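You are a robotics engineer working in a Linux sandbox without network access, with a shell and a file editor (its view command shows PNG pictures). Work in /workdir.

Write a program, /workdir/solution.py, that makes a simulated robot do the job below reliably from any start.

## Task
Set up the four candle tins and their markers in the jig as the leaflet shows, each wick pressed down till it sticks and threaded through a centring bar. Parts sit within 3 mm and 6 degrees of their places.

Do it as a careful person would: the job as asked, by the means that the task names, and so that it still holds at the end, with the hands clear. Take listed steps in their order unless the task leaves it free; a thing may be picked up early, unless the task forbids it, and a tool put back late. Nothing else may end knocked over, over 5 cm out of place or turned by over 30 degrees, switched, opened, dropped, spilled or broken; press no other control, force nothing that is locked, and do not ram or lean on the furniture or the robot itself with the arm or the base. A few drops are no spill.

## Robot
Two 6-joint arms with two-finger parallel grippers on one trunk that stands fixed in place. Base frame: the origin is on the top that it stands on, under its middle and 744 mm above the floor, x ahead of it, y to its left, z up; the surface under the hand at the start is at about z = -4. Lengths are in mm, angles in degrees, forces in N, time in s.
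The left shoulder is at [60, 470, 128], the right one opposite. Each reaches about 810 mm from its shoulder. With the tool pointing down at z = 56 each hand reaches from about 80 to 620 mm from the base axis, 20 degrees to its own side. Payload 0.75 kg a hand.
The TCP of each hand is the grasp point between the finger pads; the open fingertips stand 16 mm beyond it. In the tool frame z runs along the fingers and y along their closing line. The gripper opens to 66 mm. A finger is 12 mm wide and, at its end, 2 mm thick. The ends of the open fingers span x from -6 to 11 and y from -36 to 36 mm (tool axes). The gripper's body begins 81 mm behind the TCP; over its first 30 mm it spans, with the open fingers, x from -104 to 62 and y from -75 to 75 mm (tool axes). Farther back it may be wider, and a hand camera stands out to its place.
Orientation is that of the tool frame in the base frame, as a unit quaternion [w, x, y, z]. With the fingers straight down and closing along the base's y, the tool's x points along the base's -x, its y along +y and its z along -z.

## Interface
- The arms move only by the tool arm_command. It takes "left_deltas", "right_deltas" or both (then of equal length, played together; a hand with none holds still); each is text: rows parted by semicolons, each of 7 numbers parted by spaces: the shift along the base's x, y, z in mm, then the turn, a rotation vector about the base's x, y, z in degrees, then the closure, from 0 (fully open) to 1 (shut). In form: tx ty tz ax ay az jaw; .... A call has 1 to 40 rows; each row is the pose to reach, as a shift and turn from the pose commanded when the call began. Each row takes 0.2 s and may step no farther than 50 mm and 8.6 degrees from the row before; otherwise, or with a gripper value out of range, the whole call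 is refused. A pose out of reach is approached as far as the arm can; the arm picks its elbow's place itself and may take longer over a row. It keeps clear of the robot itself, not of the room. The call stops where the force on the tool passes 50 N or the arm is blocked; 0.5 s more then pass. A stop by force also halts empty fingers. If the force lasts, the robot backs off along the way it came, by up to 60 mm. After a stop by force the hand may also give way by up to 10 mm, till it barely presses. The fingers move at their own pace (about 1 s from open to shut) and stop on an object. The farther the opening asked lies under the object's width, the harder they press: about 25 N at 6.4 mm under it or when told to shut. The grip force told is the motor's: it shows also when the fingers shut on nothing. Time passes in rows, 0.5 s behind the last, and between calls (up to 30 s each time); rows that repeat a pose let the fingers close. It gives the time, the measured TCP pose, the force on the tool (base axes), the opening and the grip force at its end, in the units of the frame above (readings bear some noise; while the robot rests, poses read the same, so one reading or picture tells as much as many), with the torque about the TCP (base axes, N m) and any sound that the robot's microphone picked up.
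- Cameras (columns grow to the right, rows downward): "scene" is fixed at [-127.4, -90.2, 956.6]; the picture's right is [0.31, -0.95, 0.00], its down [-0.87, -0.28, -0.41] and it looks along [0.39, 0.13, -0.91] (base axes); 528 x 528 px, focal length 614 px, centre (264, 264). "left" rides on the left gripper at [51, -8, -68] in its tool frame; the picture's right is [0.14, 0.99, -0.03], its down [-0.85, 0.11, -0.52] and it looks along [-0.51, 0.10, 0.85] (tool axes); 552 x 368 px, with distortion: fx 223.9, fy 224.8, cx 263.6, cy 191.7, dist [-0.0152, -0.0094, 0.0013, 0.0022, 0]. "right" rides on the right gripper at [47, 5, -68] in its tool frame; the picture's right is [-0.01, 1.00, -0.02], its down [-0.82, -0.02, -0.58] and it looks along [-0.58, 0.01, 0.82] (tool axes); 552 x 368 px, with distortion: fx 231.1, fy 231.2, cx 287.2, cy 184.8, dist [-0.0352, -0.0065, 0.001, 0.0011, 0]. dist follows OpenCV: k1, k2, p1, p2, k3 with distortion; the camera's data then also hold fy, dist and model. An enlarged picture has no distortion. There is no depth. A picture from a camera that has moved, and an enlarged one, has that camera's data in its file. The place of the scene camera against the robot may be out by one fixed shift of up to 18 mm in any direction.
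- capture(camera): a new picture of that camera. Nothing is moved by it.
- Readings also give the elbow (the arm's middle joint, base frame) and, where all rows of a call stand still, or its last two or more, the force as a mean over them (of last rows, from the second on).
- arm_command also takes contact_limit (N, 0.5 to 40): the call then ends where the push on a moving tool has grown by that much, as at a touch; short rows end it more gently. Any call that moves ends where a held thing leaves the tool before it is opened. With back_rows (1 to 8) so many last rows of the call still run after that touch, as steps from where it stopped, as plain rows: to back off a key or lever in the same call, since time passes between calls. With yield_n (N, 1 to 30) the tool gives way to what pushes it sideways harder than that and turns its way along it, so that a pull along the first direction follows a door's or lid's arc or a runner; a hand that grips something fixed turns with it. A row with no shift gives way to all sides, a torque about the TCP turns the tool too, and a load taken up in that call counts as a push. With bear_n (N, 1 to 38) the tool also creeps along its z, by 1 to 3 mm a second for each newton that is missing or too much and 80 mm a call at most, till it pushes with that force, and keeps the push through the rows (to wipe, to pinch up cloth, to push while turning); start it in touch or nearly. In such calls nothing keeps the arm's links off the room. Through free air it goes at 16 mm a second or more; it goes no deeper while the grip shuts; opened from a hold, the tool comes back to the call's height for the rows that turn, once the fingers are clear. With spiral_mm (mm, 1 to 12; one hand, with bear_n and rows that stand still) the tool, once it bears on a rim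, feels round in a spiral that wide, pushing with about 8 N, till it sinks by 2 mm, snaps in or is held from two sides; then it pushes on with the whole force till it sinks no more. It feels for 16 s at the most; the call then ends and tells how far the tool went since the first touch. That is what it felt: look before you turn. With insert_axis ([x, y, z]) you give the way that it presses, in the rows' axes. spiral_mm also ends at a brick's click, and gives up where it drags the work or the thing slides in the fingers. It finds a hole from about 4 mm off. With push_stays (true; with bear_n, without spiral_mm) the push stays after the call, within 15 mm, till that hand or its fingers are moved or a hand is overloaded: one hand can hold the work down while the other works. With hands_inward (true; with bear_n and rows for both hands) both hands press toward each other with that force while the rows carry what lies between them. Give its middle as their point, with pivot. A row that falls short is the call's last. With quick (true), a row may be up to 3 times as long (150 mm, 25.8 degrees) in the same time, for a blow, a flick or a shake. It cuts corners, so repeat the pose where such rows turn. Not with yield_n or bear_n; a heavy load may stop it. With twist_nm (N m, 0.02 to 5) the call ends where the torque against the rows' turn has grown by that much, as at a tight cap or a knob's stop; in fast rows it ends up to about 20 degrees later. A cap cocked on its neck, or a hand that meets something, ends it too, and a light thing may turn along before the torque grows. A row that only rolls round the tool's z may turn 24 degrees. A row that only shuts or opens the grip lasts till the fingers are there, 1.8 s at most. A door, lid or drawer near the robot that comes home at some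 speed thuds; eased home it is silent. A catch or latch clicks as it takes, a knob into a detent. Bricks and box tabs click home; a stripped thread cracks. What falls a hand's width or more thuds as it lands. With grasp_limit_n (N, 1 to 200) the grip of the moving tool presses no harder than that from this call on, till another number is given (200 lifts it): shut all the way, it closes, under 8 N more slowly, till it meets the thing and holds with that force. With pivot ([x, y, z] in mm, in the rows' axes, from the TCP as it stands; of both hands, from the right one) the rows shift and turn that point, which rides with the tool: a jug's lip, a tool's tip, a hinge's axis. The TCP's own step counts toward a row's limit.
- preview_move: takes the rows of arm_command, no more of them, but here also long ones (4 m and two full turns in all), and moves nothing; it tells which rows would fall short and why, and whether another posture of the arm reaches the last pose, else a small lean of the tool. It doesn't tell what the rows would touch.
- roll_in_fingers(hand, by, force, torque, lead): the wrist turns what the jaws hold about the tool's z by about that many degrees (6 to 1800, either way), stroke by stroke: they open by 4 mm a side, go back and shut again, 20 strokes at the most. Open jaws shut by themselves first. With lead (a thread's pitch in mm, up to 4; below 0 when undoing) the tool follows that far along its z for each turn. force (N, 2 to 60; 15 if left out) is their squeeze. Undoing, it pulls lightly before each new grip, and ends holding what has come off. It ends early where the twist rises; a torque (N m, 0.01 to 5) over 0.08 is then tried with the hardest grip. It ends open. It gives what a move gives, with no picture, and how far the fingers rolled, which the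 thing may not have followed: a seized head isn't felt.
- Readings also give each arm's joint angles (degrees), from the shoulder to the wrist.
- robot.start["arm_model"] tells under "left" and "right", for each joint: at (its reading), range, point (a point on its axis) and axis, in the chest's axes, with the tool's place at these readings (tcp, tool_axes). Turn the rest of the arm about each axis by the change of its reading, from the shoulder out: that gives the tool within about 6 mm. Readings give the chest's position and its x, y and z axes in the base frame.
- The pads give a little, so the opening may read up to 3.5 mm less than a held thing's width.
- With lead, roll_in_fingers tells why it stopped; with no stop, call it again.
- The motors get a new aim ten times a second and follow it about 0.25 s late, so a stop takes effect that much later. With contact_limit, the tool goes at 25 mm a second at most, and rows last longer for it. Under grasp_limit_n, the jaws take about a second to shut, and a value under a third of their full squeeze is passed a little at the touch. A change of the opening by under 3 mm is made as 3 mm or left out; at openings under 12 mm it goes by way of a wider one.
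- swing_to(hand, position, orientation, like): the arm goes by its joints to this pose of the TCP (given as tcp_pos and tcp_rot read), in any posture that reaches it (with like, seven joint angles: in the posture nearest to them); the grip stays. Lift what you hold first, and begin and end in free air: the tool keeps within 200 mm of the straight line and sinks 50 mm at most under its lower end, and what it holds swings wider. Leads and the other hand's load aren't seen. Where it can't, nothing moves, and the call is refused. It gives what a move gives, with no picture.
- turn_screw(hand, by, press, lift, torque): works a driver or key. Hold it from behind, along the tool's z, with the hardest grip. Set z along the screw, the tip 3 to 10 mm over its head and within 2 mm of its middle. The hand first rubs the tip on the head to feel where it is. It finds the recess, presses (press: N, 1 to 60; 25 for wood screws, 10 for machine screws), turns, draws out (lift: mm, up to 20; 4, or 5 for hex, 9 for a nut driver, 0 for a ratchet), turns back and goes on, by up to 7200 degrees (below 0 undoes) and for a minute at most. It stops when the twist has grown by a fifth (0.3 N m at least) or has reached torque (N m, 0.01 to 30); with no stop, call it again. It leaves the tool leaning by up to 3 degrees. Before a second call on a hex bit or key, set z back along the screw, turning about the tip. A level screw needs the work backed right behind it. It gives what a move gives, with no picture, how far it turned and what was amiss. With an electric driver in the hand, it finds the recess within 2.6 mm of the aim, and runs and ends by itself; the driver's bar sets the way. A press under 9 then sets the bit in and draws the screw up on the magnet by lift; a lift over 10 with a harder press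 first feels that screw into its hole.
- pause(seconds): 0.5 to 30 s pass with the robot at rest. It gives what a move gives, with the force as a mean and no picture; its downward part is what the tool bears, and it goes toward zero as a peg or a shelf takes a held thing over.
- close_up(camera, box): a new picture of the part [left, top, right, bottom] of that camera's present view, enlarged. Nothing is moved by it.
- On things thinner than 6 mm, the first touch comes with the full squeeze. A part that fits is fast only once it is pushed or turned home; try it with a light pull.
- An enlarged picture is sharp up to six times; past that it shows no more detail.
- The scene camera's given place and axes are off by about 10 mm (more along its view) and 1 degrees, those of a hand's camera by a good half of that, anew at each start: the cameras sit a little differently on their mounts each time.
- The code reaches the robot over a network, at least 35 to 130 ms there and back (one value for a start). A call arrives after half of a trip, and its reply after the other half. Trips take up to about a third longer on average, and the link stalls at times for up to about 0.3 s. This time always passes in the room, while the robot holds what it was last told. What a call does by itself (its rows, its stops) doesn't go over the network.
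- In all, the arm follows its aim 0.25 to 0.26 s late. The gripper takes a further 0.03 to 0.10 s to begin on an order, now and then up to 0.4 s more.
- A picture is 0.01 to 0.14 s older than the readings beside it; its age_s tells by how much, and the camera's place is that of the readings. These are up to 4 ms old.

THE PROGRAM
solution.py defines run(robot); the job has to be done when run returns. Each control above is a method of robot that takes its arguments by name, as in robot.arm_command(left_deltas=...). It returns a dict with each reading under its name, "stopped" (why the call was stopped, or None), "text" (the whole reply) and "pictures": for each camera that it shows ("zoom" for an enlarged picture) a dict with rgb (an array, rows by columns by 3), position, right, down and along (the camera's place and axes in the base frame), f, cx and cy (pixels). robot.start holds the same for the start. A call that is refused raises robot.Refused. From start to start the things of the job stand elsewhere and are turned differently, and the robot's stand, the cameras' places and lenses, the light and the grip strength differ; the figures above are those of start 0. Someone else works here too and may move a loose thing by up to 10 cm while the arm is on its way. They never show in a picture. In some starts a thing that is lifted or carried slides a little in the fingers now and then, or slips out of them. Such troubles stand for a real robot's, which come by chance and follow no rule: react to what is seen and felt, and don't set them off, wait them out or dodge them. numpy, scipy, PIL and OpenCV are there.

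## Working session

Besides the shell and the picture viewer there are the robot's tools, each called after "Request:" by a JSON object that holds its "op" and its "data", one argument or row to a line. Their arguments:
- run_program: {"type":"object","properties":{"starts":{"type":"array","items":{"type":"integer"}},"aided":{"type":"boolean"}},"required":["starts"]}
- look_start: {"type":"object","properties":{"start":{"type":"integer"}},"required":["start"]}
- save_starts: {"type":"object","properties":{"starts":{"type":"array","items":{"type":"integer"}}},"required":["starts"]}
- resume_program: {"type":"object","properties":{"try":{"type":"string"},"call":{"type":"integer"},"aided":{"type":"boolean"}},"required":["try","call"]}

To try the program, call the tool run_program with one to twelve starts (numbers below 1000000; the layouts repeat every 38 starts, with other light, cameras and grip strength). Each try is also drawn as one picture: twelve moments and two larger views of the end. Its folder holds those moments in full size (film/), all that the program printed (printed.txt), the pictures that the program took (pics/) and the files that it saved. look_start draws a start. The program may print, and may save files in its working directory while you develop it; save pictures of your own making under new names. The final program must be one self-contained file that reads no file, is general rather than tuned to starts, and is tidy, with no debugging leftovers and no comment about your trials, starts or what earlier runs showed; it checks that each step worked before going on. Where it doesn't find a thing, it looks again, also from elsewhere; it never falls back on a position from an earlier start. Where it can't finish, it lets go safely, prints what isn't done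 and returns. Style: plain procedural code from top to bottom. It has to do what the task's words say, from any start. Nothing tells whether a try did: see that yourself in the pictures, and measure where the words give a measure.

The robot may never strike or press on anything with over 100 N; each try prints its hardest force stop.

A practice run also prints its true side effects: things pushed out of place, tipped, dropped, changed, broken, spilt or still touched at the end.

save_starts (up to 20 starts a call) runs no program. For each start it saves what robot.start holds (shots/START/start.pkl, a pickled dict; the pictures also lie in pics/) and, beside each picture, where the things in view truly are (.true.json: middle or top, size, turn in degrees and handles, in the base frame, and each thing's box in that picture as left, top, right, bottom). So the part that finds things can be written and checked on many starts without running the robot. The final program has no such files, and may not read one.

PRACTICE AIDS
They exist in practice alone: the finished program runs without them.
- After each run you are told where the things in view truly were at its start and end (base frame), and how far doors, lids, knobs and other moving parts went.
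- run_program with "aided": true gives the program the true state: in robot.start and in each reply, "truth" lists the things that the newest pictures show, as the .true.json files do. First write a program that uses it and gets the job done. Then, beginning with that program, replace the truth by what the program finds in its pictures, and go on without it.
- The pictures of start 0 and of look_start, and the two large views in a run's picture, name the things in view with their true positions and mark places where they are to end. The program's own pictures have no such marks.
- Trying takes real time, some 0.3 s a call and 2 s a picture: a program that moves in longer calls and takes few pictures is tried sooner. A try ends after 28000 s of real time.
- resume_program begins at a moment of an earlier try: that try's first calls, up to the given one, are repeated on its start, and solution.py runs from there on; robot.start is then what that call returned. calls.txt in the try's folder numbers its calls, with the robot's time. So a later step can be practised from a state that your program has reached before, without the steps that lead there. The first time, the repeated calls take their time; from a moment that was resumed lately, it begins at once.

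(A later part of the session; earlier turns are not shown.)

```bash
cd /workdir && wc src/*.py && cat src/10_geometry.py src/20_arm.py
```

```text
   71   307  2359 src/10_geometry.py
  181  1002  8404 src/20_arm.py
   47   221  2260 src/30_camera.py
  118   701  5826 src/35_solids.py
  140   929  6700 src/40_shapes.py
  143  1088  8300 src/50_fit.py
   82   579  4307 src/60_travel.py
  123   796  6573 src/70_calib.py
  152  1156  8458 src/75_find.py
 1057  6779 53187 total
import cv2
import numpy as np
from numpy.linalg import inv, norm
from scipy.ndimage import gaussian_filter, maximum_filter
from scipy.optimize import least_squares
from scipy.spatial import ConvexHull
from scipy.spatial.transform import Rotation

# Lengths are in mm and angles in degrees. Poses are 4 x 4 matrices, often stacked.
HANDS = ("left", "right")
SIDE = {"left": -1, "right": 1}
OTHER = {"left": "right", "right": "left"}
ARMS = {}    # for each hand: joint readings, motor aims, grip and calibration
WORLD = {}   # the robot, and what has been found out about the table and the things on it


# ---------------------------------------------------------------- geometry

def shift(x=0.0, y=0.0, z=0.0):
    place = np.stack(np.broadcast_arrays(x, y, z), -1)
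    pose = np.tile(np.eye(4), place.shape[:-1] + (1, 1))
    pose[..., :3, 3] = place
    return pose


def turn(axis, angle):
    angle = np.radians(angle)
    i, j = {"x": (1, 2), "y": (2, 0), "z": (0, 1)}[axis]
    pose = np.tile(np.eye(4), np.shape(angle) + (1, 1))
    pose[..., i, i] = pose[..., j, j] = np.cos(angle)
    pose[..., j, i] = np.sin(angle)
    pose[..., i, j] = -np.sin(angle)
    return pose


def to_pose(vector):
    """The pose of a shift and a rotation vector."""
    pose = shift(*vector.T[:3])
    pose[..., :3, :3] = Rotation.from_rotvec(vector[..., 3:], degrees=True).as_matrix()
    return pose


def to_vector(pose):
    return np.concatenate([pose[..., :3, 3], Rotation.from_matrix(pose[..., :3, :3]).as_rotvec(degrees=True)], -1)


def carry(pose, points):
    """Points of a pose's own frame, in the frame that the pose is given in."""
    points = np.asarray(points, float)
    if points.ndim == 1:
        return pose[..., :3, :3] @ points + pose[..., :3, 3]
    return points @ np.swapaxes(pose[..., :3, :3], -1, -2) + pose[..., None, :3, 3]


def unit(vectors):
    return vectors / (norm(vectors, axis=-1, keepdims=True) + 1e-9)


def angle_between(a, b):
    return np.degrees(np.arccos(np.clip(np.sum(unit(a) * unit(b), -1), -1, 1)))


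def heading(vector):
    return np.degrees(np.arctan2(vector[..., 1], vector[..., 0]))


def pointing(yaw, pitch=0.0, roll=0.0):
    """A tool orientation: fingers down, leaning by pitch toward yaw, the camera looking that way."""
    return turn("z", yaw) @ turn("x", roll) @ turn("y", 180 - np.asarray(pitch))


# ---------------------------------------------------------------- the arms

UPPER_ARM, FOREARM, HAND, ELBOW_KINK = 305.85, 300.0, 199.8, 11.227
JOINT_LOW = np.array([-120, -55, 24, -140, 14, -168])
JOINT_HIGH = np.array([120, 66, 158, 140, 121, 168])
SAG = np.array([0, 0.16, 0.16, 0.4, 0.43, 0])             # degrees for each N m of weight
PLAY = np.array([0.34, 0.12, 0.32, 0.14, 0.12, 0.31])     # degrees that friction holds a joint back
PLAY_PER_LOAD = np.array([0, 0.089, 0.038, 0, 0.06, 0])


def links(joints):
    """The frames at shoulder, elbow, wrist (before and after its bend) and TCP, from the shoulder."""
    q = np.moveaxis(np.asarray(joints), -1, 0)
    shoulder = turn("z", q[0]) @ turn("y", q[1] + ELBOW_KINK)
    elbow = shoulder @ shift(z=UPPER_ARM) @ turn("y", q[2] - ELBOW_KINK)
    wrist = elbow @ shift(z=FOREARM) @ turn("z", q[3])
    palm = wrist @ turn("y", q[4]) @ turn("z", q[5])
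    return shoulder, elbow, wrist, palm, palm @ shift(z=HAND)


def joint_axes(joints):
    """A point on each joint's axis, and its direction."""
    shoulder, elbow, wrist, palm, _ = links(joints)
    points = np.array([frame[:3, 3] for frame in (shoulder, shoulder, elbow, wrist, wrist, wrist)])
    return points, np.array([[0, 0, 1], shoulder[:3, 1], elbow[:3, 1], elbow[:3, 2], wrist[:3, 1], palm[:3, 2]])


def levers(joints, point):
    """How far a point on the hand goes for a degree of each joint (6 x 3)."""
    points, axes = joint_axes(joints)
    return np.radians(np.cross(axes, point - points))


def weight_torque(joints):
    _, elbow, _, palm, _ = links(joints)
    masses = ((2, 0.8, elbow[:3, 3] * 0.67), (3, 0.75, carry(elbow, [0, 0, 165])), (6, 0.8, carry(palm, [-15, 0, 95])))
    return sum(np.degrees(levers(joints, centre)[:, 2]) * -9.81e-3 * mass * (np.arange(6) < count)
               for count, mass, centre in masses)


def tool_pose(hand, joints=None):
    """Where the tool truly is at these joint readings."""
    arm = ARMS[hand]
    return arm["base"] @ links((arm["joints"] if joints is None else joints) + arm["offsets"])[-1]


def joints_for(hand, tool):
    """The joint readings that put the tool there. Out of reach, the elbow comes out straight."""
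    arm = ARMS[hand]
    tool = inv(arm["base"]) @ tool
    wrist = carry(tool, [0, 0, -HAND])
    bend = np.arccos(np.clip((np.sum(wrist ** 2, -1) - UPPER_ARM ** 2 - FOREARM ** 2) / (2 * UPPER_ARM * FOREARM), -1, 1))
    lean = angle_between(wrist, np.array([0, 0, 1]))
    lean = lean - np.degrees(np.arctan2(FOREARM * np.sin(bend), UPPER_ARM + FOREARM * np.cos(bend)))
    bend = np.degrees(bend)
    rest = turn("y", -lean - bend) @ turn("z", -heading(wrist)) @ tool
    return np.stack([heading(wrist), lean - ELBOW_KINK, bend + ELBOW_KINK, heading(rest[..., :3, 2]),
                     np.degrees(np.arccos(np.clip(rest[..., 2, 2], -1, 1))),
                     heading(rest[..., 2, :2] * [-1, 1])], -1) - arm["offsets"]


def joint_margin(joints):
    return np.minimum(joints - JOINT_LOW, JOINT_HIGH - joints).min(-1)


def take_readings(reply):
    """Keeps the joint readings, made finer by the TCP reading, and the openings."""
    for hand, arm in ARMS.items():
        joints = np.delete(reply[hand + "_joint angles"], 2) * arm["signs"]
        tcp = links(joints)[-1][:3, 3]
        lever = levers(joints, tcp)
        miss = np.array(reply[hand + "_tcp_pos"]) - arm["shoulder"] - tcp
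        arm["joints"] = joints + lever @ np.linalg.solve(lever.T @ lever + 10 * np.eye(3), miss)
        arm["width"] = reply[hand + "_width"]


def aim_for(hand, joints, way):
    """The motor aims that bring the joints there against weight and friction, moving the given way."""
    load = weight_torque(joints)
    return joints - SAG * load + way * (PLAY + PLAY_PER_LOAD * abs(load)) + ARMS[hand]["bias"]


def anchor(hand):
    """Commands the present pose outright, since rows count from a command that can't be read."""
    arm, robot = ARMS[hand], WORLD["robot"]
    arm["aim"] = aim_for(hand, arm["joints"], 0)
    tool = links(arm["aim"])[-1]
    try:
        take_readings(robot.swing_to(
            hand=hand, position=(tool[:3, 3] + arm["shoulder"]).tolist(),
            orientation=np.roll(Rotation.from_matrix(tool[:3, :3]).as_quat(), 1).tolist(),
            like=np.insert(arm["aim"] * arm["signs"], 2, 0).tolist()))
        arm["anchored"] = True
    except robot.Refused:
        arm["anchored"] = False


def send(hand, aims, **options):
    """Plays a list of motor aims. False if the robot broke the move off."""
    arm = ARMS[hand]
    steps = [arm["aim"]]
    for aim in aims:
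        step = to_vector(inv(links(steps[-1])[-1]) @ links(aim)[-1])
        count = int(max(norm(step[:3]) / 46, norm(step[3:]) / 8.2)) + 1
        steps.extend(np.linspace(steps[-1], aim, count + 1)[1:])
    for first in range(1, len(steps), 40):
        origin = links(steps[first - 1])[-1]
        rows = [np.r_[tool[:3, 3] - origin[:3, 3], to_vector(tool @ inv(origin))[3:], arm["jaw"]]
                for tool in links(steps[first:first + 40])[-1]]
        text = "; ".join(" ".join(f"{value:.3f}" for value in row) for row in rows)
        reply = WORLD["robot"].arm_command(**{hand + "_deltas": text}, **options)
        take_readings(reply)
        if reply["stopped"] or "out of reach" in reply["text"]:
            anchor(hand)
            return False
    arm["aim"] = steps[-1]
    return True


def follow(hand, path, rest=0, learn=True):
    """Moves through a list of joint readings and stays at the last for some rows."""
    arm = ARMS[hand]
    start = arm["joints"]
    ways = np.clip(np.diff([start, *path], axis=0) / 0.03, -1, 1)
    aims = [aim_for(hand, joints, way) for joints, way in zip(path, ways)]
    if not send(hand, aims + aims[-1:] * rest):
        return False
    if learn:
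        arm["bias"] = arm["bias"] + 0.15 * np.clip(path[-1] - arm["joints"], -0.4, 0.4) * abs(ways[-1])
    return True


def timed(hand, corners, pace):
    """A joint path through the corners, one entry a row, that starts and ends gently."""
    fine = np.concatenate([np.linspace(a, b, 20) for a, b in zip(corners, corners[1:])])
    tools = tool_pose(hand, fine)
    turns = Rotation.from_matrix(tools[:, :3, :3])
    rows = np.maximum(norm(np.diff(tools[:, :3, 3], axis=0), axis=1) / pace,
                      np.degrees((turns[1:] * turns[:-1].inv()).magnitude()) / 7.2)
    rows = np.r_[0, np.cumsum(rows + 1e-6)]
    count = int(rows[-1] + 1.2 * min(rows[-1], 1)) + 1
    speed = np.minimum(1, 0.35 * np.minimum(np.arange(count) + 1.5, np.arange(count, 0, -1)))
    moments = np.cumsum(speed) / speed.sum() * rows[-1]
    return list(np.stack([np.interp(moments, rows, column) for column in fine.T], -1))


def glide(hand, tool, pace=12.0, learn=True):
    """Moves the TCP in a straight line."""
    start = tool_pose(hand)
    step = to_vector(inv(start) @ tool)
    corners = joints_for(hand, np.array([start @ to_pose(step * part) for part in np.linspace(0, 1, 6)]))
    if joint_margin(corners).min() < -5:
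        return False
    return follow(hand, timed(hand, corners, pace), learn=learn)


def set_grip(hand, opening, **options):
    """Opens or shuts the fingers, with the aims in the middle of the joints' play so that the arm stays."""
    arm = ARMS[hand]
    arm["jaw"] = float(np.clip(1 - opening / 66, 0, 1))
    rows = 3 + int(abs(arm["width"] - opening) / 12)
    return send(hand, [aim_for(hand, arm["joints"], 0)] * rows, **options)


def wake(robot):
    WORLD.clear()
    WORLD.update(robot=robot, scale=0.96, table=-4.0, things=[dict(kind="unseen", pose=shift())], dice=np.random.default_rng(0))
    for hand in HANDS:
        shoulder = np.array(robot.start["arm_model"][hand]["point"][1]) + np.round(robot.start["chest position"])
        sign = SIDE[hand]
        ARMS[hand] = dict(shoulder=shoulder, signs=np.array([sign, 1, 1, sign, 1, sign]), base=shift(*shoulder),
                          offsets=np.zeros(6), lens_error=np.eye(4), bias=np.zeros(6), jaw=0.0, held=None)
    take_readings(robot.start)
    for hand, arm in ARMS.items():
        picture = robot.start["pictures"][hand]
        arm["mount"] = inv(tool_pose(hand)) @ given_pose(picture)
        arm["lens"] = dict(f=picture["f"], centre=np.array([picture["cx"], picture["cy"]]),
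                           size=np.array(picture["rgb"].shape[1::-1]))
        anchor(hand)
```

```bash
cd /workdir && cat src/30_camera.py src/35_solids.py src/40_shapes.py
```

```text
# ---------------------------------------------------------------- pictures

def given_pose(picture):
    pose = shift(*picture["position"])
    pose[:3, :3] = Rotation.from_matrix(np.c_[picture["right"], picture["down"], picture["along"]]).as_matrix()
    return pose


def camera_pose(hand, tool):
    return tool @ ARMS[hand]["mount"] @ ARMS[hand]["lens_error"]


def project(view, points):
    seen = carry(inv(view["pose"]), points)
    return seen[..., :2] / np.maximum(seen[..., 2:], 1) * view["f"] + view["centre"]


def inside(view, pixels, border=2):
    return ((pixels >= border) & (pixels <= view["size"] - 1 - border)).all(-1)


def sample(image, pixels):
    """The image's values at an array of pixel positions."""
    flat = np.float32(pixels).reshape(-1, 2)
    padded = np.pad(flat, ((0, 1000 - len(flat) % 1000), (0, 0))).reshape(-1, 1000, 2)
    values = cv2.remap(image, padded, None, cv2.INTER_LINEAR, borderMode=cv2.BORDER_REPLICATE)
    return values.reshape((-1,) + image.shape[2:])[:len(flat)].reshape(pixels.shape[:-1] + image.shape[2:])


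def shoot(hand, points, margin):
    """An enlarged picture of the points, with a margin in mm round them, and the camera's true pose."""
    arm = ARMS[hand]
    tool = tool_pose(hand)
    whole = dict(arm["lens"], pose=camera_pose(hand, tool))
    points = np.reshape(points, (-1, 3))
    pixels = np.clip(project(whole, points), 0, whole["size"])
    half = np.ptp(pixels, axis=0) / 2 + margin * whole["f"] / max(carry(inv(whole["pose"]), points)[:, 2].mean(), 40)
    half = whole["size"] * np.clip((half / whole["size"]).max(), 1 / 12, 1 / 2)
    middle = np.clip((pixels.min(0) + pixels.max(0)) / 2, half, whole["size"] - half)
    box = np.r_[middle - half, middle + half].round().astype(int).tolist()
    picture = WORLD["robot"].close_up(camera=hand, box=box)["pictures"]["zoom"]
    mount = inv(shift(*arm["shoulder"]) @ links(arm["joints"])[-1]) @ given_pose(picture)
    return dict(rgb=np.float32(picture["rgb"]), f=picture["f"], centre=np.array([picture["cx"], picture["cy"]]) - 0.5,
                size=np.array(picture["rgb"].shape[1::-1]), pose=tool @ mount @ arm["lens_error"],
                hand=hand, joints=arm["joints"], mount=mount, tool=tool, width=arm["width"])


# ---------------------------------------------------------------- convex solids, for clearance and sight

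def solid(*corners):
    """The convex hull of groups of corners, with planes that bound it from many sides."""
    corners = np.concatenate(corners)
    hull = ConvexHull(corners)
    fan = turn("z", np.arange(16) * 22.5)[:, :3, 0]
    normals = np.concatenate([hull.equations[:, :3]] + [np.roll(fan, count, 1) for count in range(3)])
    normals = np.unique(normals.round(3) + 0.0, axis=0)
    middle = (corners.min(0) + corners.max(0)) / 2
    return dict(corners=corners[hull.vertices], normals=normals, reach=(corners @ normals.T).max(0),
                middle=middle, radius=norm(corners - middle, axis=1).max())


def box(xs, ys, zs):
    return np.stack(np.meshgrid(xs, ys, zs), -1).reshape(-1, 3) * 1.0


def lathe(*profile):
    """Corners round the z axis, from pairs of radius and height."""
    return np.concatenate([carry(turn("z", np.arange(16) * 22.5), [radius, 0, z]) for radius, z in profile])


def beyond(body, points):
    """How far the points lie outside each plane of a solid."""
    return points @ body["normals"].T - body["reach"]


def gaps(movers, obstacles, most=40.0):
    """The least distance between two lists of placed solids, for each pose of the first list."""
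    least = np.full(len(movers[0][1]), most)
    middles = np.array([carry(poses, body["middle"]) for body, poses in movers])
    radii = np.array([[body["radius"]] for body, _ in movers])
    for other, place in obstacles:
        near = norm(middles - carry(place, other["middle"]), axis=2) - radii - other["radius"] < least
        near &= least > -5
        near[near] = beyond(other, carry(inv(place), middles[near])).max(1) < (least + radii)[near]
        for (body, poses), chosen in zip(movers, near):
            if chosen.any():
                relative = inv(place) @ poses[chosen]
                gap = np.maximum(beyond(other, carry(relative, body["corners"])).min(1).max(1),
                                 beyond(body, carry(inv(relative), other["corners"])).min(1).max(1))
                least[chosen] = np.minimum(least[chosen], gap)
    return least


def hidden(eyes, points, obstacles):
    """Which of the lines from eyes to points pass through a placed solid."""
    eyes, points = np.broadcast_arrays(eyes, points)
    rays, result = unit(points - eyes), np.zeros(len(points), bool)
    for body, place in obstacles:
        offset = carry(place, body["middle"]) - eyes
        near = np.sum(offset ** 2, 1) - np.sum(offset * rays, 1) ** 2 < body["radius"] ** 2
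        if near.any():
            start, end = beyond(body, carry(inv(place), [eyes[near], points[near]]))
            cut = start / np.where(start == end, 1e-9, start - end)
            result[near] |= np.where(start >= end, cut, 0).max(1) < np.where(start < end, cut, 1).min(1)
    return result


# The finger's y counts from its pad. Then come the fingers' rail, the camera, its bracket and the motor.
FINGER = solid(box((-1.5, 9), (0, 2.2), 16), box((-7.5, 12.5), (1.2, 9.5), 0), box((-22, 20), (4, 25), -33),
               box((-28, 29), (6, 27), -50), box((-21, 21), (7, 27), -81))
PALM = [solid(box((-24, 30), (-75, 75), (-81, -110)), box(-39, (-35, 35), (-81, -110))),
        solid(box((30, 66), (-22, 22), (-66, -102))),
        solid(box((-120, -40), (-28, 28), (-93, -142))),
        solid(box((-42, 30), (-38, 38), (-110, -235)))]
UPPER_ARM_BODY = solid(box((-35, 35), (-50, 50), 0), box((-90, 30), (-50, 50), 330))
FOREARM_BODY = solid(box((-28, 28), (-42, 42), (0, 320)))
ARM_FOOT = [solid(box((-228, 106), (-111, 111), (-20, 1))), solid(lathe((106, 0), (106, 10))),
            solid(lathe((70, 0), (70, 85), (50, 175))), solid(box((-205, -70), (-60, 60), (0, 55)))]
POLE = [solid(lathe((56, -20), (56, 20), (30, 60))), solid(lathe((26, 0), (26, 900)))]
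TABLE = solid(box((-300, 900), (-900, 900), (-100, 0)))


def finger_solids(tools, opening):
    return [(FINGER, tools @ np.diag([1, side, 1, 1]) @ shift(y=opening / 2)) for side in (1, -1)]


def arm_solids(hand, joints, opening):
    shoulder, elbow, _, _, tool = (ARMS[hand]["base"] @ frame for frame in links(joints + ARMS[hand]["offsets"]))
    return finger_solids(tool, opening) + [(body, tool) for body in PALM] + [(FOREARM_BODY, elbow), (UPPER_ARM_BODY, shoulder)]


def thing_solids(kind, pose):
    key = "solids", kind, WORLD["scale"]
    if key not in WORLD:
        WORLD[key] = [solid(corners * scale_of(kind)) for corners in CORNERS[kind]]
    return [(body, pose) for body in WORLD[key]]


def standing_solids(*kinds, without=None):
    return [placed for thing in WORLD["things"] if thing is not without and (not kinds or thing["kind"] in kinds)
            for placed in thing_solids(thing["kind"], thing["pose"])]


def fixed_solids():
    return ([(TABLE, shift(z=WORLD["table"]))] + [(body, shift()) for body in POLE]
            + [(body, shift(*arm["base"][:2, 3])) for arm in ARMS.values() for body in ARM_FOOT])


def surroundings(hand, without=None):
    """The solids that may be in this hand's way."""
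    other = ARMS[OTHER[hand]]
    return fixed_solids() + standing_solids(without=without) + arm_solids(OTHER[hand], other["joints"], other["width"])


def clearance(hand, joints, opening, held=None, without=None):
    """How far the arm, and what it holds, keep from everything else in each of these postures."""
    movers = arm_solids(hand, joints, opening)
    load = thing_solids(held["kind"], movers[2][1] @ held["hold"]) if held else []
    least = gaps(movers[:-1] + load, surroundings(hand, without))
    for body, frames in movers[-2:]:
        own = [(part, inv(frames) @ poses) for part, poses in movers[2:5] + load]
        least = np.minimum(least, 3 * gaps(own, [(body, shift())], 20.0) - 15)
    return least


# ---------------------------------------------------------------- the kit's shapes

# Sizes are those of a kit of scale 1; the scale of the kit at hand is measured.
# The jig's frame lies in the middle of its top, with x toward the marker holes.
JIG_HALF = np.array([115.0, 85.0])
JIG_HEIGHT, POCKET_RADIUS, POCKET_DEPTH, HOLE_RADIUS = 30.0, 28.1, 11.6, 5.1
POCKETS = [(x, y) for y in (45, -45) for x in (-70, 20)]
HOLES = [(88, 45), (88, -45)]
BOARD_HALF, BOARD_HEIGHT = np.array([95.0, 125.0]), 18.0
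# A part's frame lies in its middle, with z up as it sits in the jig. Each kind is a list of convex pieces.
BAR_FOOT = np.r_[box((14.5, 21), (-6.5, 6.5), -8), box((14.5, 23.8), (-6.5, 6.5), -3)]
CORNERS = {
    "tin": [lathe((25, -21), (27.3, -19), (27.6, 21))],
    "marker": [lathe((9.5, -7.5), (11, -6), (11, 14.3), (8, 18.5)), lathe((3, -18.5), (4.7, -16.5), (4.7, -7.5))],
    "wick": [lathe((1.4, -36.5), (1.4, 38)), lathe((7.5, -38), (7.5, -36.5))],
    "bar": [np.r_[box((-36, 36), (-9, 9), -3), box((-36, 36), (-9, 9), 8)], BAR_FOOT, BAR_FOOT * [-1, 1, 1]],
    "jig": [box((-115, 115), (-85, 85), (-JIG_HEIGHT, 0))],
    "board": [box((-95, 95), (-125, 125), (-BOARD_HEIGHT, 0))],
    "leaflet": [np.r_[box((0, 193), (-210, 210), 0), box(141, (-210, 210), 265)]],
    "unseen": [box((-100, 600), (-500, 500), (0, 85)), np.r_[box((420, 700), (-280, 380), 0), box((560, 700), (-280, 380), 270)]],
}


def scale_of(kind):
    return 1.0 if kind in ("leaflet", "unseen") else WORLD["scale"]


def line_edge(start, end, outward, spacing=3.0):
    """An edge is an array of samples, each with place, direction and outward direction."""
    start, end = np.array(start, float), np.array(end, float)
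    count = max(2, int(norm(end - start) / spacing))
    places = start + (end - start) * ((np.arange(count) + 0.5) / count)[:, None]
    return np.stack(np.broadcast_arrays(places, end - start, outward), 1)


def ring_edge(corners, spacing=3.0):
    corners = np.array(corners, float)
    return np.concatenate([line_edge(a, b, a + b - 2 * corners.mean(0), spacing)
                           for a, b in zip(corners, np.roll(corners, 1, 0))])


def rectangle(half, z=0.0):
    return np.c_[np.array(half) * [[1, 1], [-1, 1], [-1, -1], [1, -1]], np.full(4, z)]


def circle_edge(centre, radius, count):
    frames = turn("z", np.arange(count) * 360 / count)[:, :3]
    return np.stack([centre + radius * frames[..., 0], frames[..., 1], frames[..., 0]], 1)


def jig_edges(eye):
    """The jig's edges as seen from the eye. Outward is from lit wood to the darker side."""
    edges = [ring_edge(rectangle(JIG_HALF), 4)]
    for centre in POCKETS + HOLES:
        rim = circle_edge([*centre, 0], *((POCKET_RADIUS, 48) if centre in POCKETS else (HOLE_RADIUS, 20)))
        rim = rim[np.sum((rim[:, 0] - eye) * rim[:, 2], 1) > 0.15 * eye[2]]
        edges.append(rim * [[1], [1], [-1]])
        if centre in POCKETS:
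            floor = rim - [[0, 0, POCKET_DEPTH], [0, 0, 0], [0, 0, 0]]
            exits = floor[:, 0] + (eye - floor[:, 0]) * POCKET_DEPTH / (eye[2] + POCKET_DEPTH)
            edges.append(floor[norm(exits[:, :2] - centre, axis=1) < POCKET_RADIUS - 1.5])
    return np.concatenate(edges)


def flank_edges(eye, radius, low, high, spacing=3.0):
    """The two outlines of a cylinder round the z axis."""
    angle = np.degrees(np.arccos(radius / max(norm(eye[:2]), radius)))
    ways = turn("z", heading(eye) + np.array([angle, -angle]))[:, :3, 0]
    spacing /= max(norm(unit(eye)[:2]), 0.1)
    return np.concatenate([line_edge(radius * way + [0, 0, low], radius * way + [0, 0, high], way, spacing) for way in ways])


def half_of(eye, circle, side):
    """The near (1) or the far (-1) half of a circle."""
    return circle[np.sum((eye - circle[:, 0]) * circle[:, 2], 1) * side > 0]


def end_edge(eye, radius, z, count, facing):
    """What shows of the circle that ends a cylinder, where that end faces up (1) or down (-1)."""
    edge = circle_edge([0, 0, z], radius, count)
    return edge if (eye[2] - z) * facing > 0 else half_of(eye, edge, 1)


def seen_through(eye, edge, radius, z):
    """Which samples of an edge are seen through a circle round the z axis."""
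    rays = eye - edge[:, 0]
    part = (z - edge[:, 0, 2]) / (rays[:, 2] + 1e-9)
    return (part > 0) & (norm(edge[:, 0, :2] + rays[:, :2] * part[:, None], axis=1) < radius)


def tin_edges(eye):
    floor = np.r_[circle_edge([0, 0, -18.8], 26, 10), circle_edge([0, 0, -19.5], 12.4, 16)]
    face = circle_edge([0, 0, 20.8], 25.4, 40) if eye[2] > 0 else circle_edge([0, 0, -21], 25, 40)
    return np.r_[flank_edges(eye, 27.15, -19, 18), end_edge(eye, 27.4, 20.1, 48, 1), end_edge(eye, 27.15, -19, 48, -1),
                 face, floor[seen_through(eye, floor, 24.5, 21)]]


def marker_edges(eye):
    peg = np.r_[flank_edges(eye, 4.7, -16.5, -8, 1.5), end_edge(eye, 3, -18.5, 8, -1)]
    shoulder = half_of(eye, circle_edge([0, 0, 14.3], 11, 28), -1)
    shoulder = shoulder[np.sum((eye - shoulder[:, 0]) * (shoulder[:, 2] + [0, 0, 0.72]), 1) > 0]
    return np.r_[flank_edges(eye, 11, -6, 14, 2), end_edge(eye, 8, 18.5, 24, 1), end_edge(eye, 11, -6, 32, -1),
                 shoulder, peg[~seen_through(eye, peg, 11.5, -6)]]


def wick_edges(eye):
    return np.r_[flank_edges(eye, 1.4, -31, 38), end_edge(eye, 7.5, -36.5, 24, 1), half_of(eye, circle_edge([0, 0, 37.7], 1.3, 12), -np.sign(eye[2] - 38))]


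def block_edges(corners, spacing):
    """The twelve edges of a block, from the four corners of its bottom and the four of its top."""
    low, high = corners[[0, 1, 3, 2]], corners[[4, 5, 7, 6]]
    edges = np.concatenate([ring_edge(low, spacing), ring_edge(high, spacing)] + [line_edge(a, b, a, spacing) for a, b in zip(low, high)])
    edges[:, 2] = (edges[:, 0] - corners.mean(0)) / np.ptp(corners, axis=0)
    return edges


BAR_EDGES = np.concatenate([block_edges(corners, 3.5) for corners in CORNERS["bar"]])
BAR_EDGES = BAR_EDGES[(BAR_EDGES[:, 0, 2] != -3) | (BAR_EDGES[:, 2, 2] < 0)]
BAR_PIECES = [(solid(corners), shift()) for corners in CORNERS["bar"]]


def bar_edges(eye):
    hole = circle_edge([0, 0, 8.01], 2.4, 10) if eye[2] > 0 else circle_edge([0, 0, -3.01], 5.8, 14)
    edges = np.r_[BAR_EDGES, hole] if abs(unit(eye)[2]) > 0.25 else BAR_EDGES
    return edges[~hidden(eye, edges[:, 0] + 0.2 * edges[:, 2], BAR_PIECES)]


def board_edges(eye):
    return ring_edge(rectangle(BOARD_HALF), 8)


def leaflet_edges(eye):
    return ring_edge([[0, -210, 1], [0, 210, 1], [141, 210, 265], [141, -210, 265]], 12)


EDGES = {"jig": jig_edges, "tin": tin_edges, "marker": marker_edges, "wick": wick_edges, "bar": bar_edges,
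         "board": board_edges, "leaflet": leaflet_edges}
```

```bash
cd /workdir && cat src/50_fit.py src/60_travel.py
```

```text
# ---------------------------------------------------------------- fitting shapes to edges

def slopes(view, red_only):
    """The picture's gradient: of the red of lit wood, or of whichever colour changes most."""
    if ("slopes", red_only) not in view:
        image = view["rgb"] / 120 if red_only else np.log(view["rgb"] + 14)
        image = cv2.GaussianBlur(image, (0, 0), 0.7 if red_only else 1.0)
        both = np.stack([cv2.Sobel(image, -1, 1, 0), cv2.Sobel(image, -1, 0, 1)], -1) / 8
        channel = np.argmax(np.sum(both ** 2, -1), -1) * (not red_only)
        view["slopes", red_only] = np.take_along_axis(both, channel[..., None, None], 2)[:, :, 0]
    return view["slopes", red_only]


def screened(view, points, screens=()):
    """Which points the hand's own fingers, or the solids in screens, hide from a view."""
    eye = view["pose"][:3, 3]
    return (hidden(eye, points, finger_solids(view["tool"], view["width"]))
            | hidden(eye, points + 3 * unit(eye - points), screens))


def seen_edges(kind, pose, view, screens):
    """The samples of a shape's edges that a view shows, past the fingers and the solids in screens.

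    Gives their places and normals in the shape's frame, and the picture's step for a mm along each normal.
    """
    eye = carry(inv(pose), view["pose"][:3, 3])
    edges = EDGES[kind](eye / scale_of(kind)) * scale_of(kind)
    if screens is not None:
        places = carry(pose, edges[:, 0])
        edges = edges[inside(view, project(view, places), 4) & ~screened(view, places, screens)]
    points = edges[:, 0]
    normals = unit(np.cross(edges[:, 1], points - eye))
    normals *= np.where(np.sum(normals * edges[:, 2], 1) < 0, -1, 1)[:, None]
    return points, normals, np.diff(project(view, carry(pose, [points, points + 0.1 * normals])), axis=0)[0] * 10


def match_edges(kind, pose, view, reach, screens):
    """Seeks the picture's edge across each sample of the shape's edges, up to reach mm away.

    Gives, in the shape's frame, the samples, their normals, how far off the edge lies (nan if none
    was found) and the size of a pixel there.
    """
    points, normals, across = seen_edges(kind, pose, view, screens)
    pixels = project(view, carry(pose, points))
    pixel = 1 / (norm(across, axis=1) + 1e-9)
    if len(points) == 0:
        return points, normals, pixel, pixel
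    limit = np.clip(reach / pixel, 2, 60)[:, None]
    steps = np.arange(-np.ceil(limit.max()) - 1, np.ceil(limit.max()) + 1.5)
    slope = sample(slopes(view, kind == "jig"), pixels[:, None] + unit(across)[:, None] * steps[:, None])
    fall = -np.einsum("nsk,nk->ns", slope, unit(across))
    askew = abs(np.einsum("nsk,nk->ns", slope, unit(across)[:, ::-1] * [1, -1]))[:, 1:-1]
    fall = fall if kind == "jig" else abs(fall)
    before, here, after = fall[:, :-2], fall[:, 1:-1], fall[:, 2:]
    peaks = (here >= before) & (here > after) & (here > 2 * askew) & (here > (0.05 if kind == "jig" else 0.018))
    merit = peaks * np.sqrt(abs(here)) * np.maximum(1 - 0.6 * (steps[1:-1] / limit) ** 2, 0) * (abs(steps[1:-1]) <= limit)
    best = np.arange(len(points)), merit.argmax(1)
    offset = steps[1:-1][best[1]] + 0.5 * (before - after)[best] / np.minimum((before - 2 * here + after)[best], -1e-9)
    return points, normals, np.where(merit[best] > 0, offset * pixel, np.nan), pixel


def fit(kind, pose, views, reaches, leeway=(50, 50, 50, 30, 30, 30), screens=()):
    """Moves a shape onto its edges in the views. Gives its pose and the share of its edges that were met.

    The leeway tells how far it may be off to begin with, along and about its own axes.
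    """
    start, share = pose, 0.0
    prior = 1 / np.square(leeway)
    for reach in reaches:
        matches = [match_edges(kind, pose, view, reach, screens) for view in views]
        points, normals, offsets, pixel = map(np.concatenate, zip(*matches))
        found = np.isfinite(offsets)
        if found.sum() < 8:
            return pose, 0.0
        effect = np.c_[normals, np.radians(np.cross(points, normals))][found]
        offsets, grain = offsets[found], 0.5 * pixel[found] + (0.1 if kind == "jig" else 0.25)
        drift, step = to_vector(inv(start) @ pose), np.zeros(6)
        for width in (1.0, 0.6, 0.4, 0.25, 0.25):
            weights = (1 + ((offsets - effect @ step) / np.maximum(width * reach, grain)) ** 2) ** -2
            weights = weights / np.maximum(2 * grain, 0.5 * reach) ** 2
            step = np.linalg.solve(effect.T @ (effect * weights[:, None]) + np.diag(prior),
                                   effect.T @ (weights * offsets) - prior * drift)
        pose = pose @ to_pose(step)
        share = np.sum(abs(offsets - effect @ step) < 1.4 * grain) / max(len(points), 20)
    return pose, share


def covered(view, screens=()):
    """Where the picture shows the hand's own fingers or one of the screens, or is at its border."""
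    pixels = np.stack(np.meshgrid(*[np.arange(1.5, size, 4) for size in view["size"]]), -1)
    rays = np.c_[(pixels.reshape(-1, 2) - view["centre"]) / view["f"], np.ones(pixels.size // 2)]
    mask = np.uint8(screened(view, carry(view["pose"], 1000 * rays), screens)).reshape(pixels.shape[:2])
    mask = cv2.resize(cv2.dilate(mask, None), tuple(view["size"]), interpolation=cv2.INTER_NEAREST)
    return np.pad(mask[1:-1, 1:-1], 1, constant_values=1) > 0


def edge_distances(view):
    """For eight directions, how many quarter pixels away the nearest edge of that direction is. 255 is unknown."""
    if "distances" not in view:
        slope = slopes(view, False)
        grain = np.clip(cv2.medianBlur(np.uint8(np.minimum(norm(slope, axis=2), 0.2) * 1000), 41), 6, 22) / 1000
        edges = cv2.Canny(*np.int16(np.moveaxis(slope, -1, 0) / grain * 100), 200, 350, L2gradient=True) > 0
        maps = [cv2.distanceTransform(np.uint8(~edges | ((heading(slope) - 22.5 * (way - 1)) % 180 > 45)), cv2.DIST_L2, 3)
                for way in range(8)]
        view["distances"] = np.uint8(np.where(covered(view), 255, np.minimum(np.array(maps), 63.5) * 4))
    return view["distances"]


def agreement(kind, pose, moves, views, tolerance, screens=None, stride=1):
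    """For each small move of a shape, how many more of its edge samples lie near edges of the views than not."""
    total = np.zeros(len(moves))
    for view in views:
        if not inside(view, project(view, pose[:3, 3]), -250 if kind in ("board", "leaflet") else -40):
            continue
        points, _, across = (values[::stride] for values in seen_edges(kind, pose, view, screens))
        if len(points):
            worth = np.maximum(1 - (np.arange(256) / 4 / (1 + tolerance * norm(across, axis=1).mean())) ** 2, 0) - 0.45
            worth[255] = 0
            seen = np.tensordot(np.float32(inv(view["pose"]) @ pose @ moves)[:, :3], np.float32(np.insert(points, 3, 1, 1).T), 1)
            columns, rows = (np.clip(seen[:, axis] / np.maximum(seen[:, 2], 1) * view["f"] + float(view["centre"][axis] + 0.5),
                                     0, float(view["size"][axis] - 1)).astype(np.int32) for axis in (0, 1))
            ways = np.round(heading(across) / 22.5).astype(int) % 8
            total += worth[edge_distances(view)[ways, rows, columns]].sum(1)
    return total


def track(kind, pose, views, leeway, screens=()):
    """Finds a shape near a pose, by trying ever smaller moves. Gives its pose and the share of its edges met."""
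    leeway, start = np.array(leeway, float), pose
    for part in (1, 0.7, 0.5, 0.35, 0.25, 0.15):
        moves = to_pose(np.r_[np.zeros((1, 6)), WORLD["dice"].normal(0, 0.6 * part * leeway, (250, 6))])
        drift = np.sum((to_vector(inv(start) @ pose @ moves) / leeway) ** 2, 1)
        merit = agreement(kind, pose, moves, views, max(0.8, 0.9 * part * leeway[:3].max()), screens)
        pose = pose @ moves[np.argmax(merit - 0.3 * drift)]
    return fit(kind, pose, views, np.array([1.3, 1, 0.8]) * max(1, leeway[:3].max() / 6), leeway, screens)


def rough_matches(kind, views, poses, moves, tolerance):
    """Each of the poses after the move that suits the views best, the best of them first."""
    merits = np.array([agreement(kind, pose, moves, views, tolerance, stride=2) for pose in poses])
    return (poses @ moves[merits.argmax(1)])[np.argsort(-merits.max(1))]


# ---------------------------------------------------------------- getting about, and looking

def route_cost(hand, corners):
    """The length of a joint path, with a surcharge where it passes close to things. Infinite if it's blocked."""
    arm = ARMS[hand]
    if joint_margin(np.array(corners[1:])).min() < -2:
        return np.inf
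    path = np.concatenate([np.linspace(a, b, int(norm((b - a) * [3, 3, 3, 1.5, 1.5, 1]) / 6) + 2)
                           for a, b in zip(corners, corners[1:])])
    free = clearance(hand, path, arm["width"], arm["held"])
    tcps = tool_pose(hand, path)[:, :3, 3]
    needed = np.minimum(*(free[end] - 3 + 0.1 * np.maximum(norm(tcps - tcps[end], axis=1) - 60, 0) for end in (0, -1)))
    if (free < np.minimum(needed, 15)).any():
        return np.inf
    return len(path) + np.sum(np.maximum(32 - free, 0) ** 2) / 25


def travel(hand, tool, pace=38):
    """Takes the tool to a pose by a free way. False if there is none, or if the move was broken off."""
    start, end = ARMS[hand]["joints"], joints_for(hand, tool)
    rises, falls = ([joints_for(hand, shift(z=z) @ pose) for z in (40, 80, 130)] for pose in (tool_pose(hand), tool))
    routes = [[start, end]]
    costs = [route_cost(hand, routes[0])]
    if costs[0] > norm((end - start) * [3, 3, 3, 1.5, 1.5, 1]) / 6 + 6:
        routes += [[start, via, end] for via in rises + falls] + [[start, a, b, end] for a in rises for b in falls]
        costs = [route_cost(hand, route) for route in routes]
    if np.isinf(min(costs)):
        vias = (start + end) / 2 + WORLD["dice"].normal([0, -15, 0, 0, 0, 0], [15, 15, 20, 15, 15, 30], (60, 6))
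        routes = [[start, *rises[count % 4:][:1], via, *falls[count // 4 % 4:][:1], end] for count, via in enumerate(vias)]
        costs = [route_cost(hand, route) for route in routes]
    if np.isinf(min(costs)):
        return False
    route = routes[np.argmin(costs)]
    return follow(hand, [row for leg in zip(route, route[1:]) for row in timed(hand, leg, pace)], rest=1)


def viewpoints(hand, target, nearest, farthest, count):
    """Random postures, well clear of things, in which the hand's camera sees the target past the fingers."""
    arm = ARMS[hand]
    low, high = [-170, -45, -22, -0.35, -0.3, nearest], [170, 25, 22, -0.05, 0.3, farthest]
    yaw, pitch, roll, up, side, distance = WORLD["dice"].uniform(low, high, (12 * count, 6)).T
    ahead = carry(arm["mount"], unit(np.c_[side, up, np.ones(len(up))]) * distance[:, None])
    joints = joints_for(hand, shift(*target) @ pointing(heading(target - arm["shoulder"]) + yaw, pitch, roll) @ shift(*-ahead.T))
    joints = joints[joint_margin(joints) > 3][:count]
    return joints[clearance(hand, joints, 66) > 35]


def look(hand, target, margin, earlier=(), distance=230):
    """One more picture of a place, from a side other than that of the earlier views. None if there's no way."""
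    joints = viewpoints(hand, target, 0.85 * distance, 1.35 * distance, 400)
    eyes = camera_pose(hand, tool_pose(hand, joints))[:, :3, 3]
    slant = angle_between(eyes - target, np.array([0, 0, 1]))
    novelty = np.min([np.full(len(eyes), 48)] + [angle_between(eyes - target, v["pose"][:3, 3] - target) for v in earlier], 0)
    merit = novelty - 0.8 * np.maximum(abs(slant - 33) - 7, 0) - 0.08 * norm(joints - ARMS[hand]["joints"], axis=1)
    merit -= 40 * hidden(eyes, target + 45 * unit(eyes - target), surroundings(hand))
    for index in np.argsort(-merit)[:4]:
        if travel(hand, tool_pose(hand, joints[index])):
            return shoot(hand, target, margin)
    return None


def nearer_hand(point):
    return min(HANDS, key=lambda hand: norm(point - ARMS[hand]["shoulder"]))


def park(hand):
    """Takes the hand aside, to where its camera watches the middle of the table."""
    tool = shift(240, -370 * SIDE[hand], 200) @ pointing(75 * SIDE[hand], 12)
    return norm(joints_for(hand, tool) - ARMS[hand]["joints"]) < 8 or travel(hand, tool)


def look_round(target, margin, count, distance=230):
    """Pictures of a place from several sides, by the nearer hand."""
    hand, views = nearer_hand(target), []
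    park(OTHER[hand])
    for _ in range(count):
        view = look(hand, target, margin, views, distance)
        if view:
            views.append(view)
    return views
```

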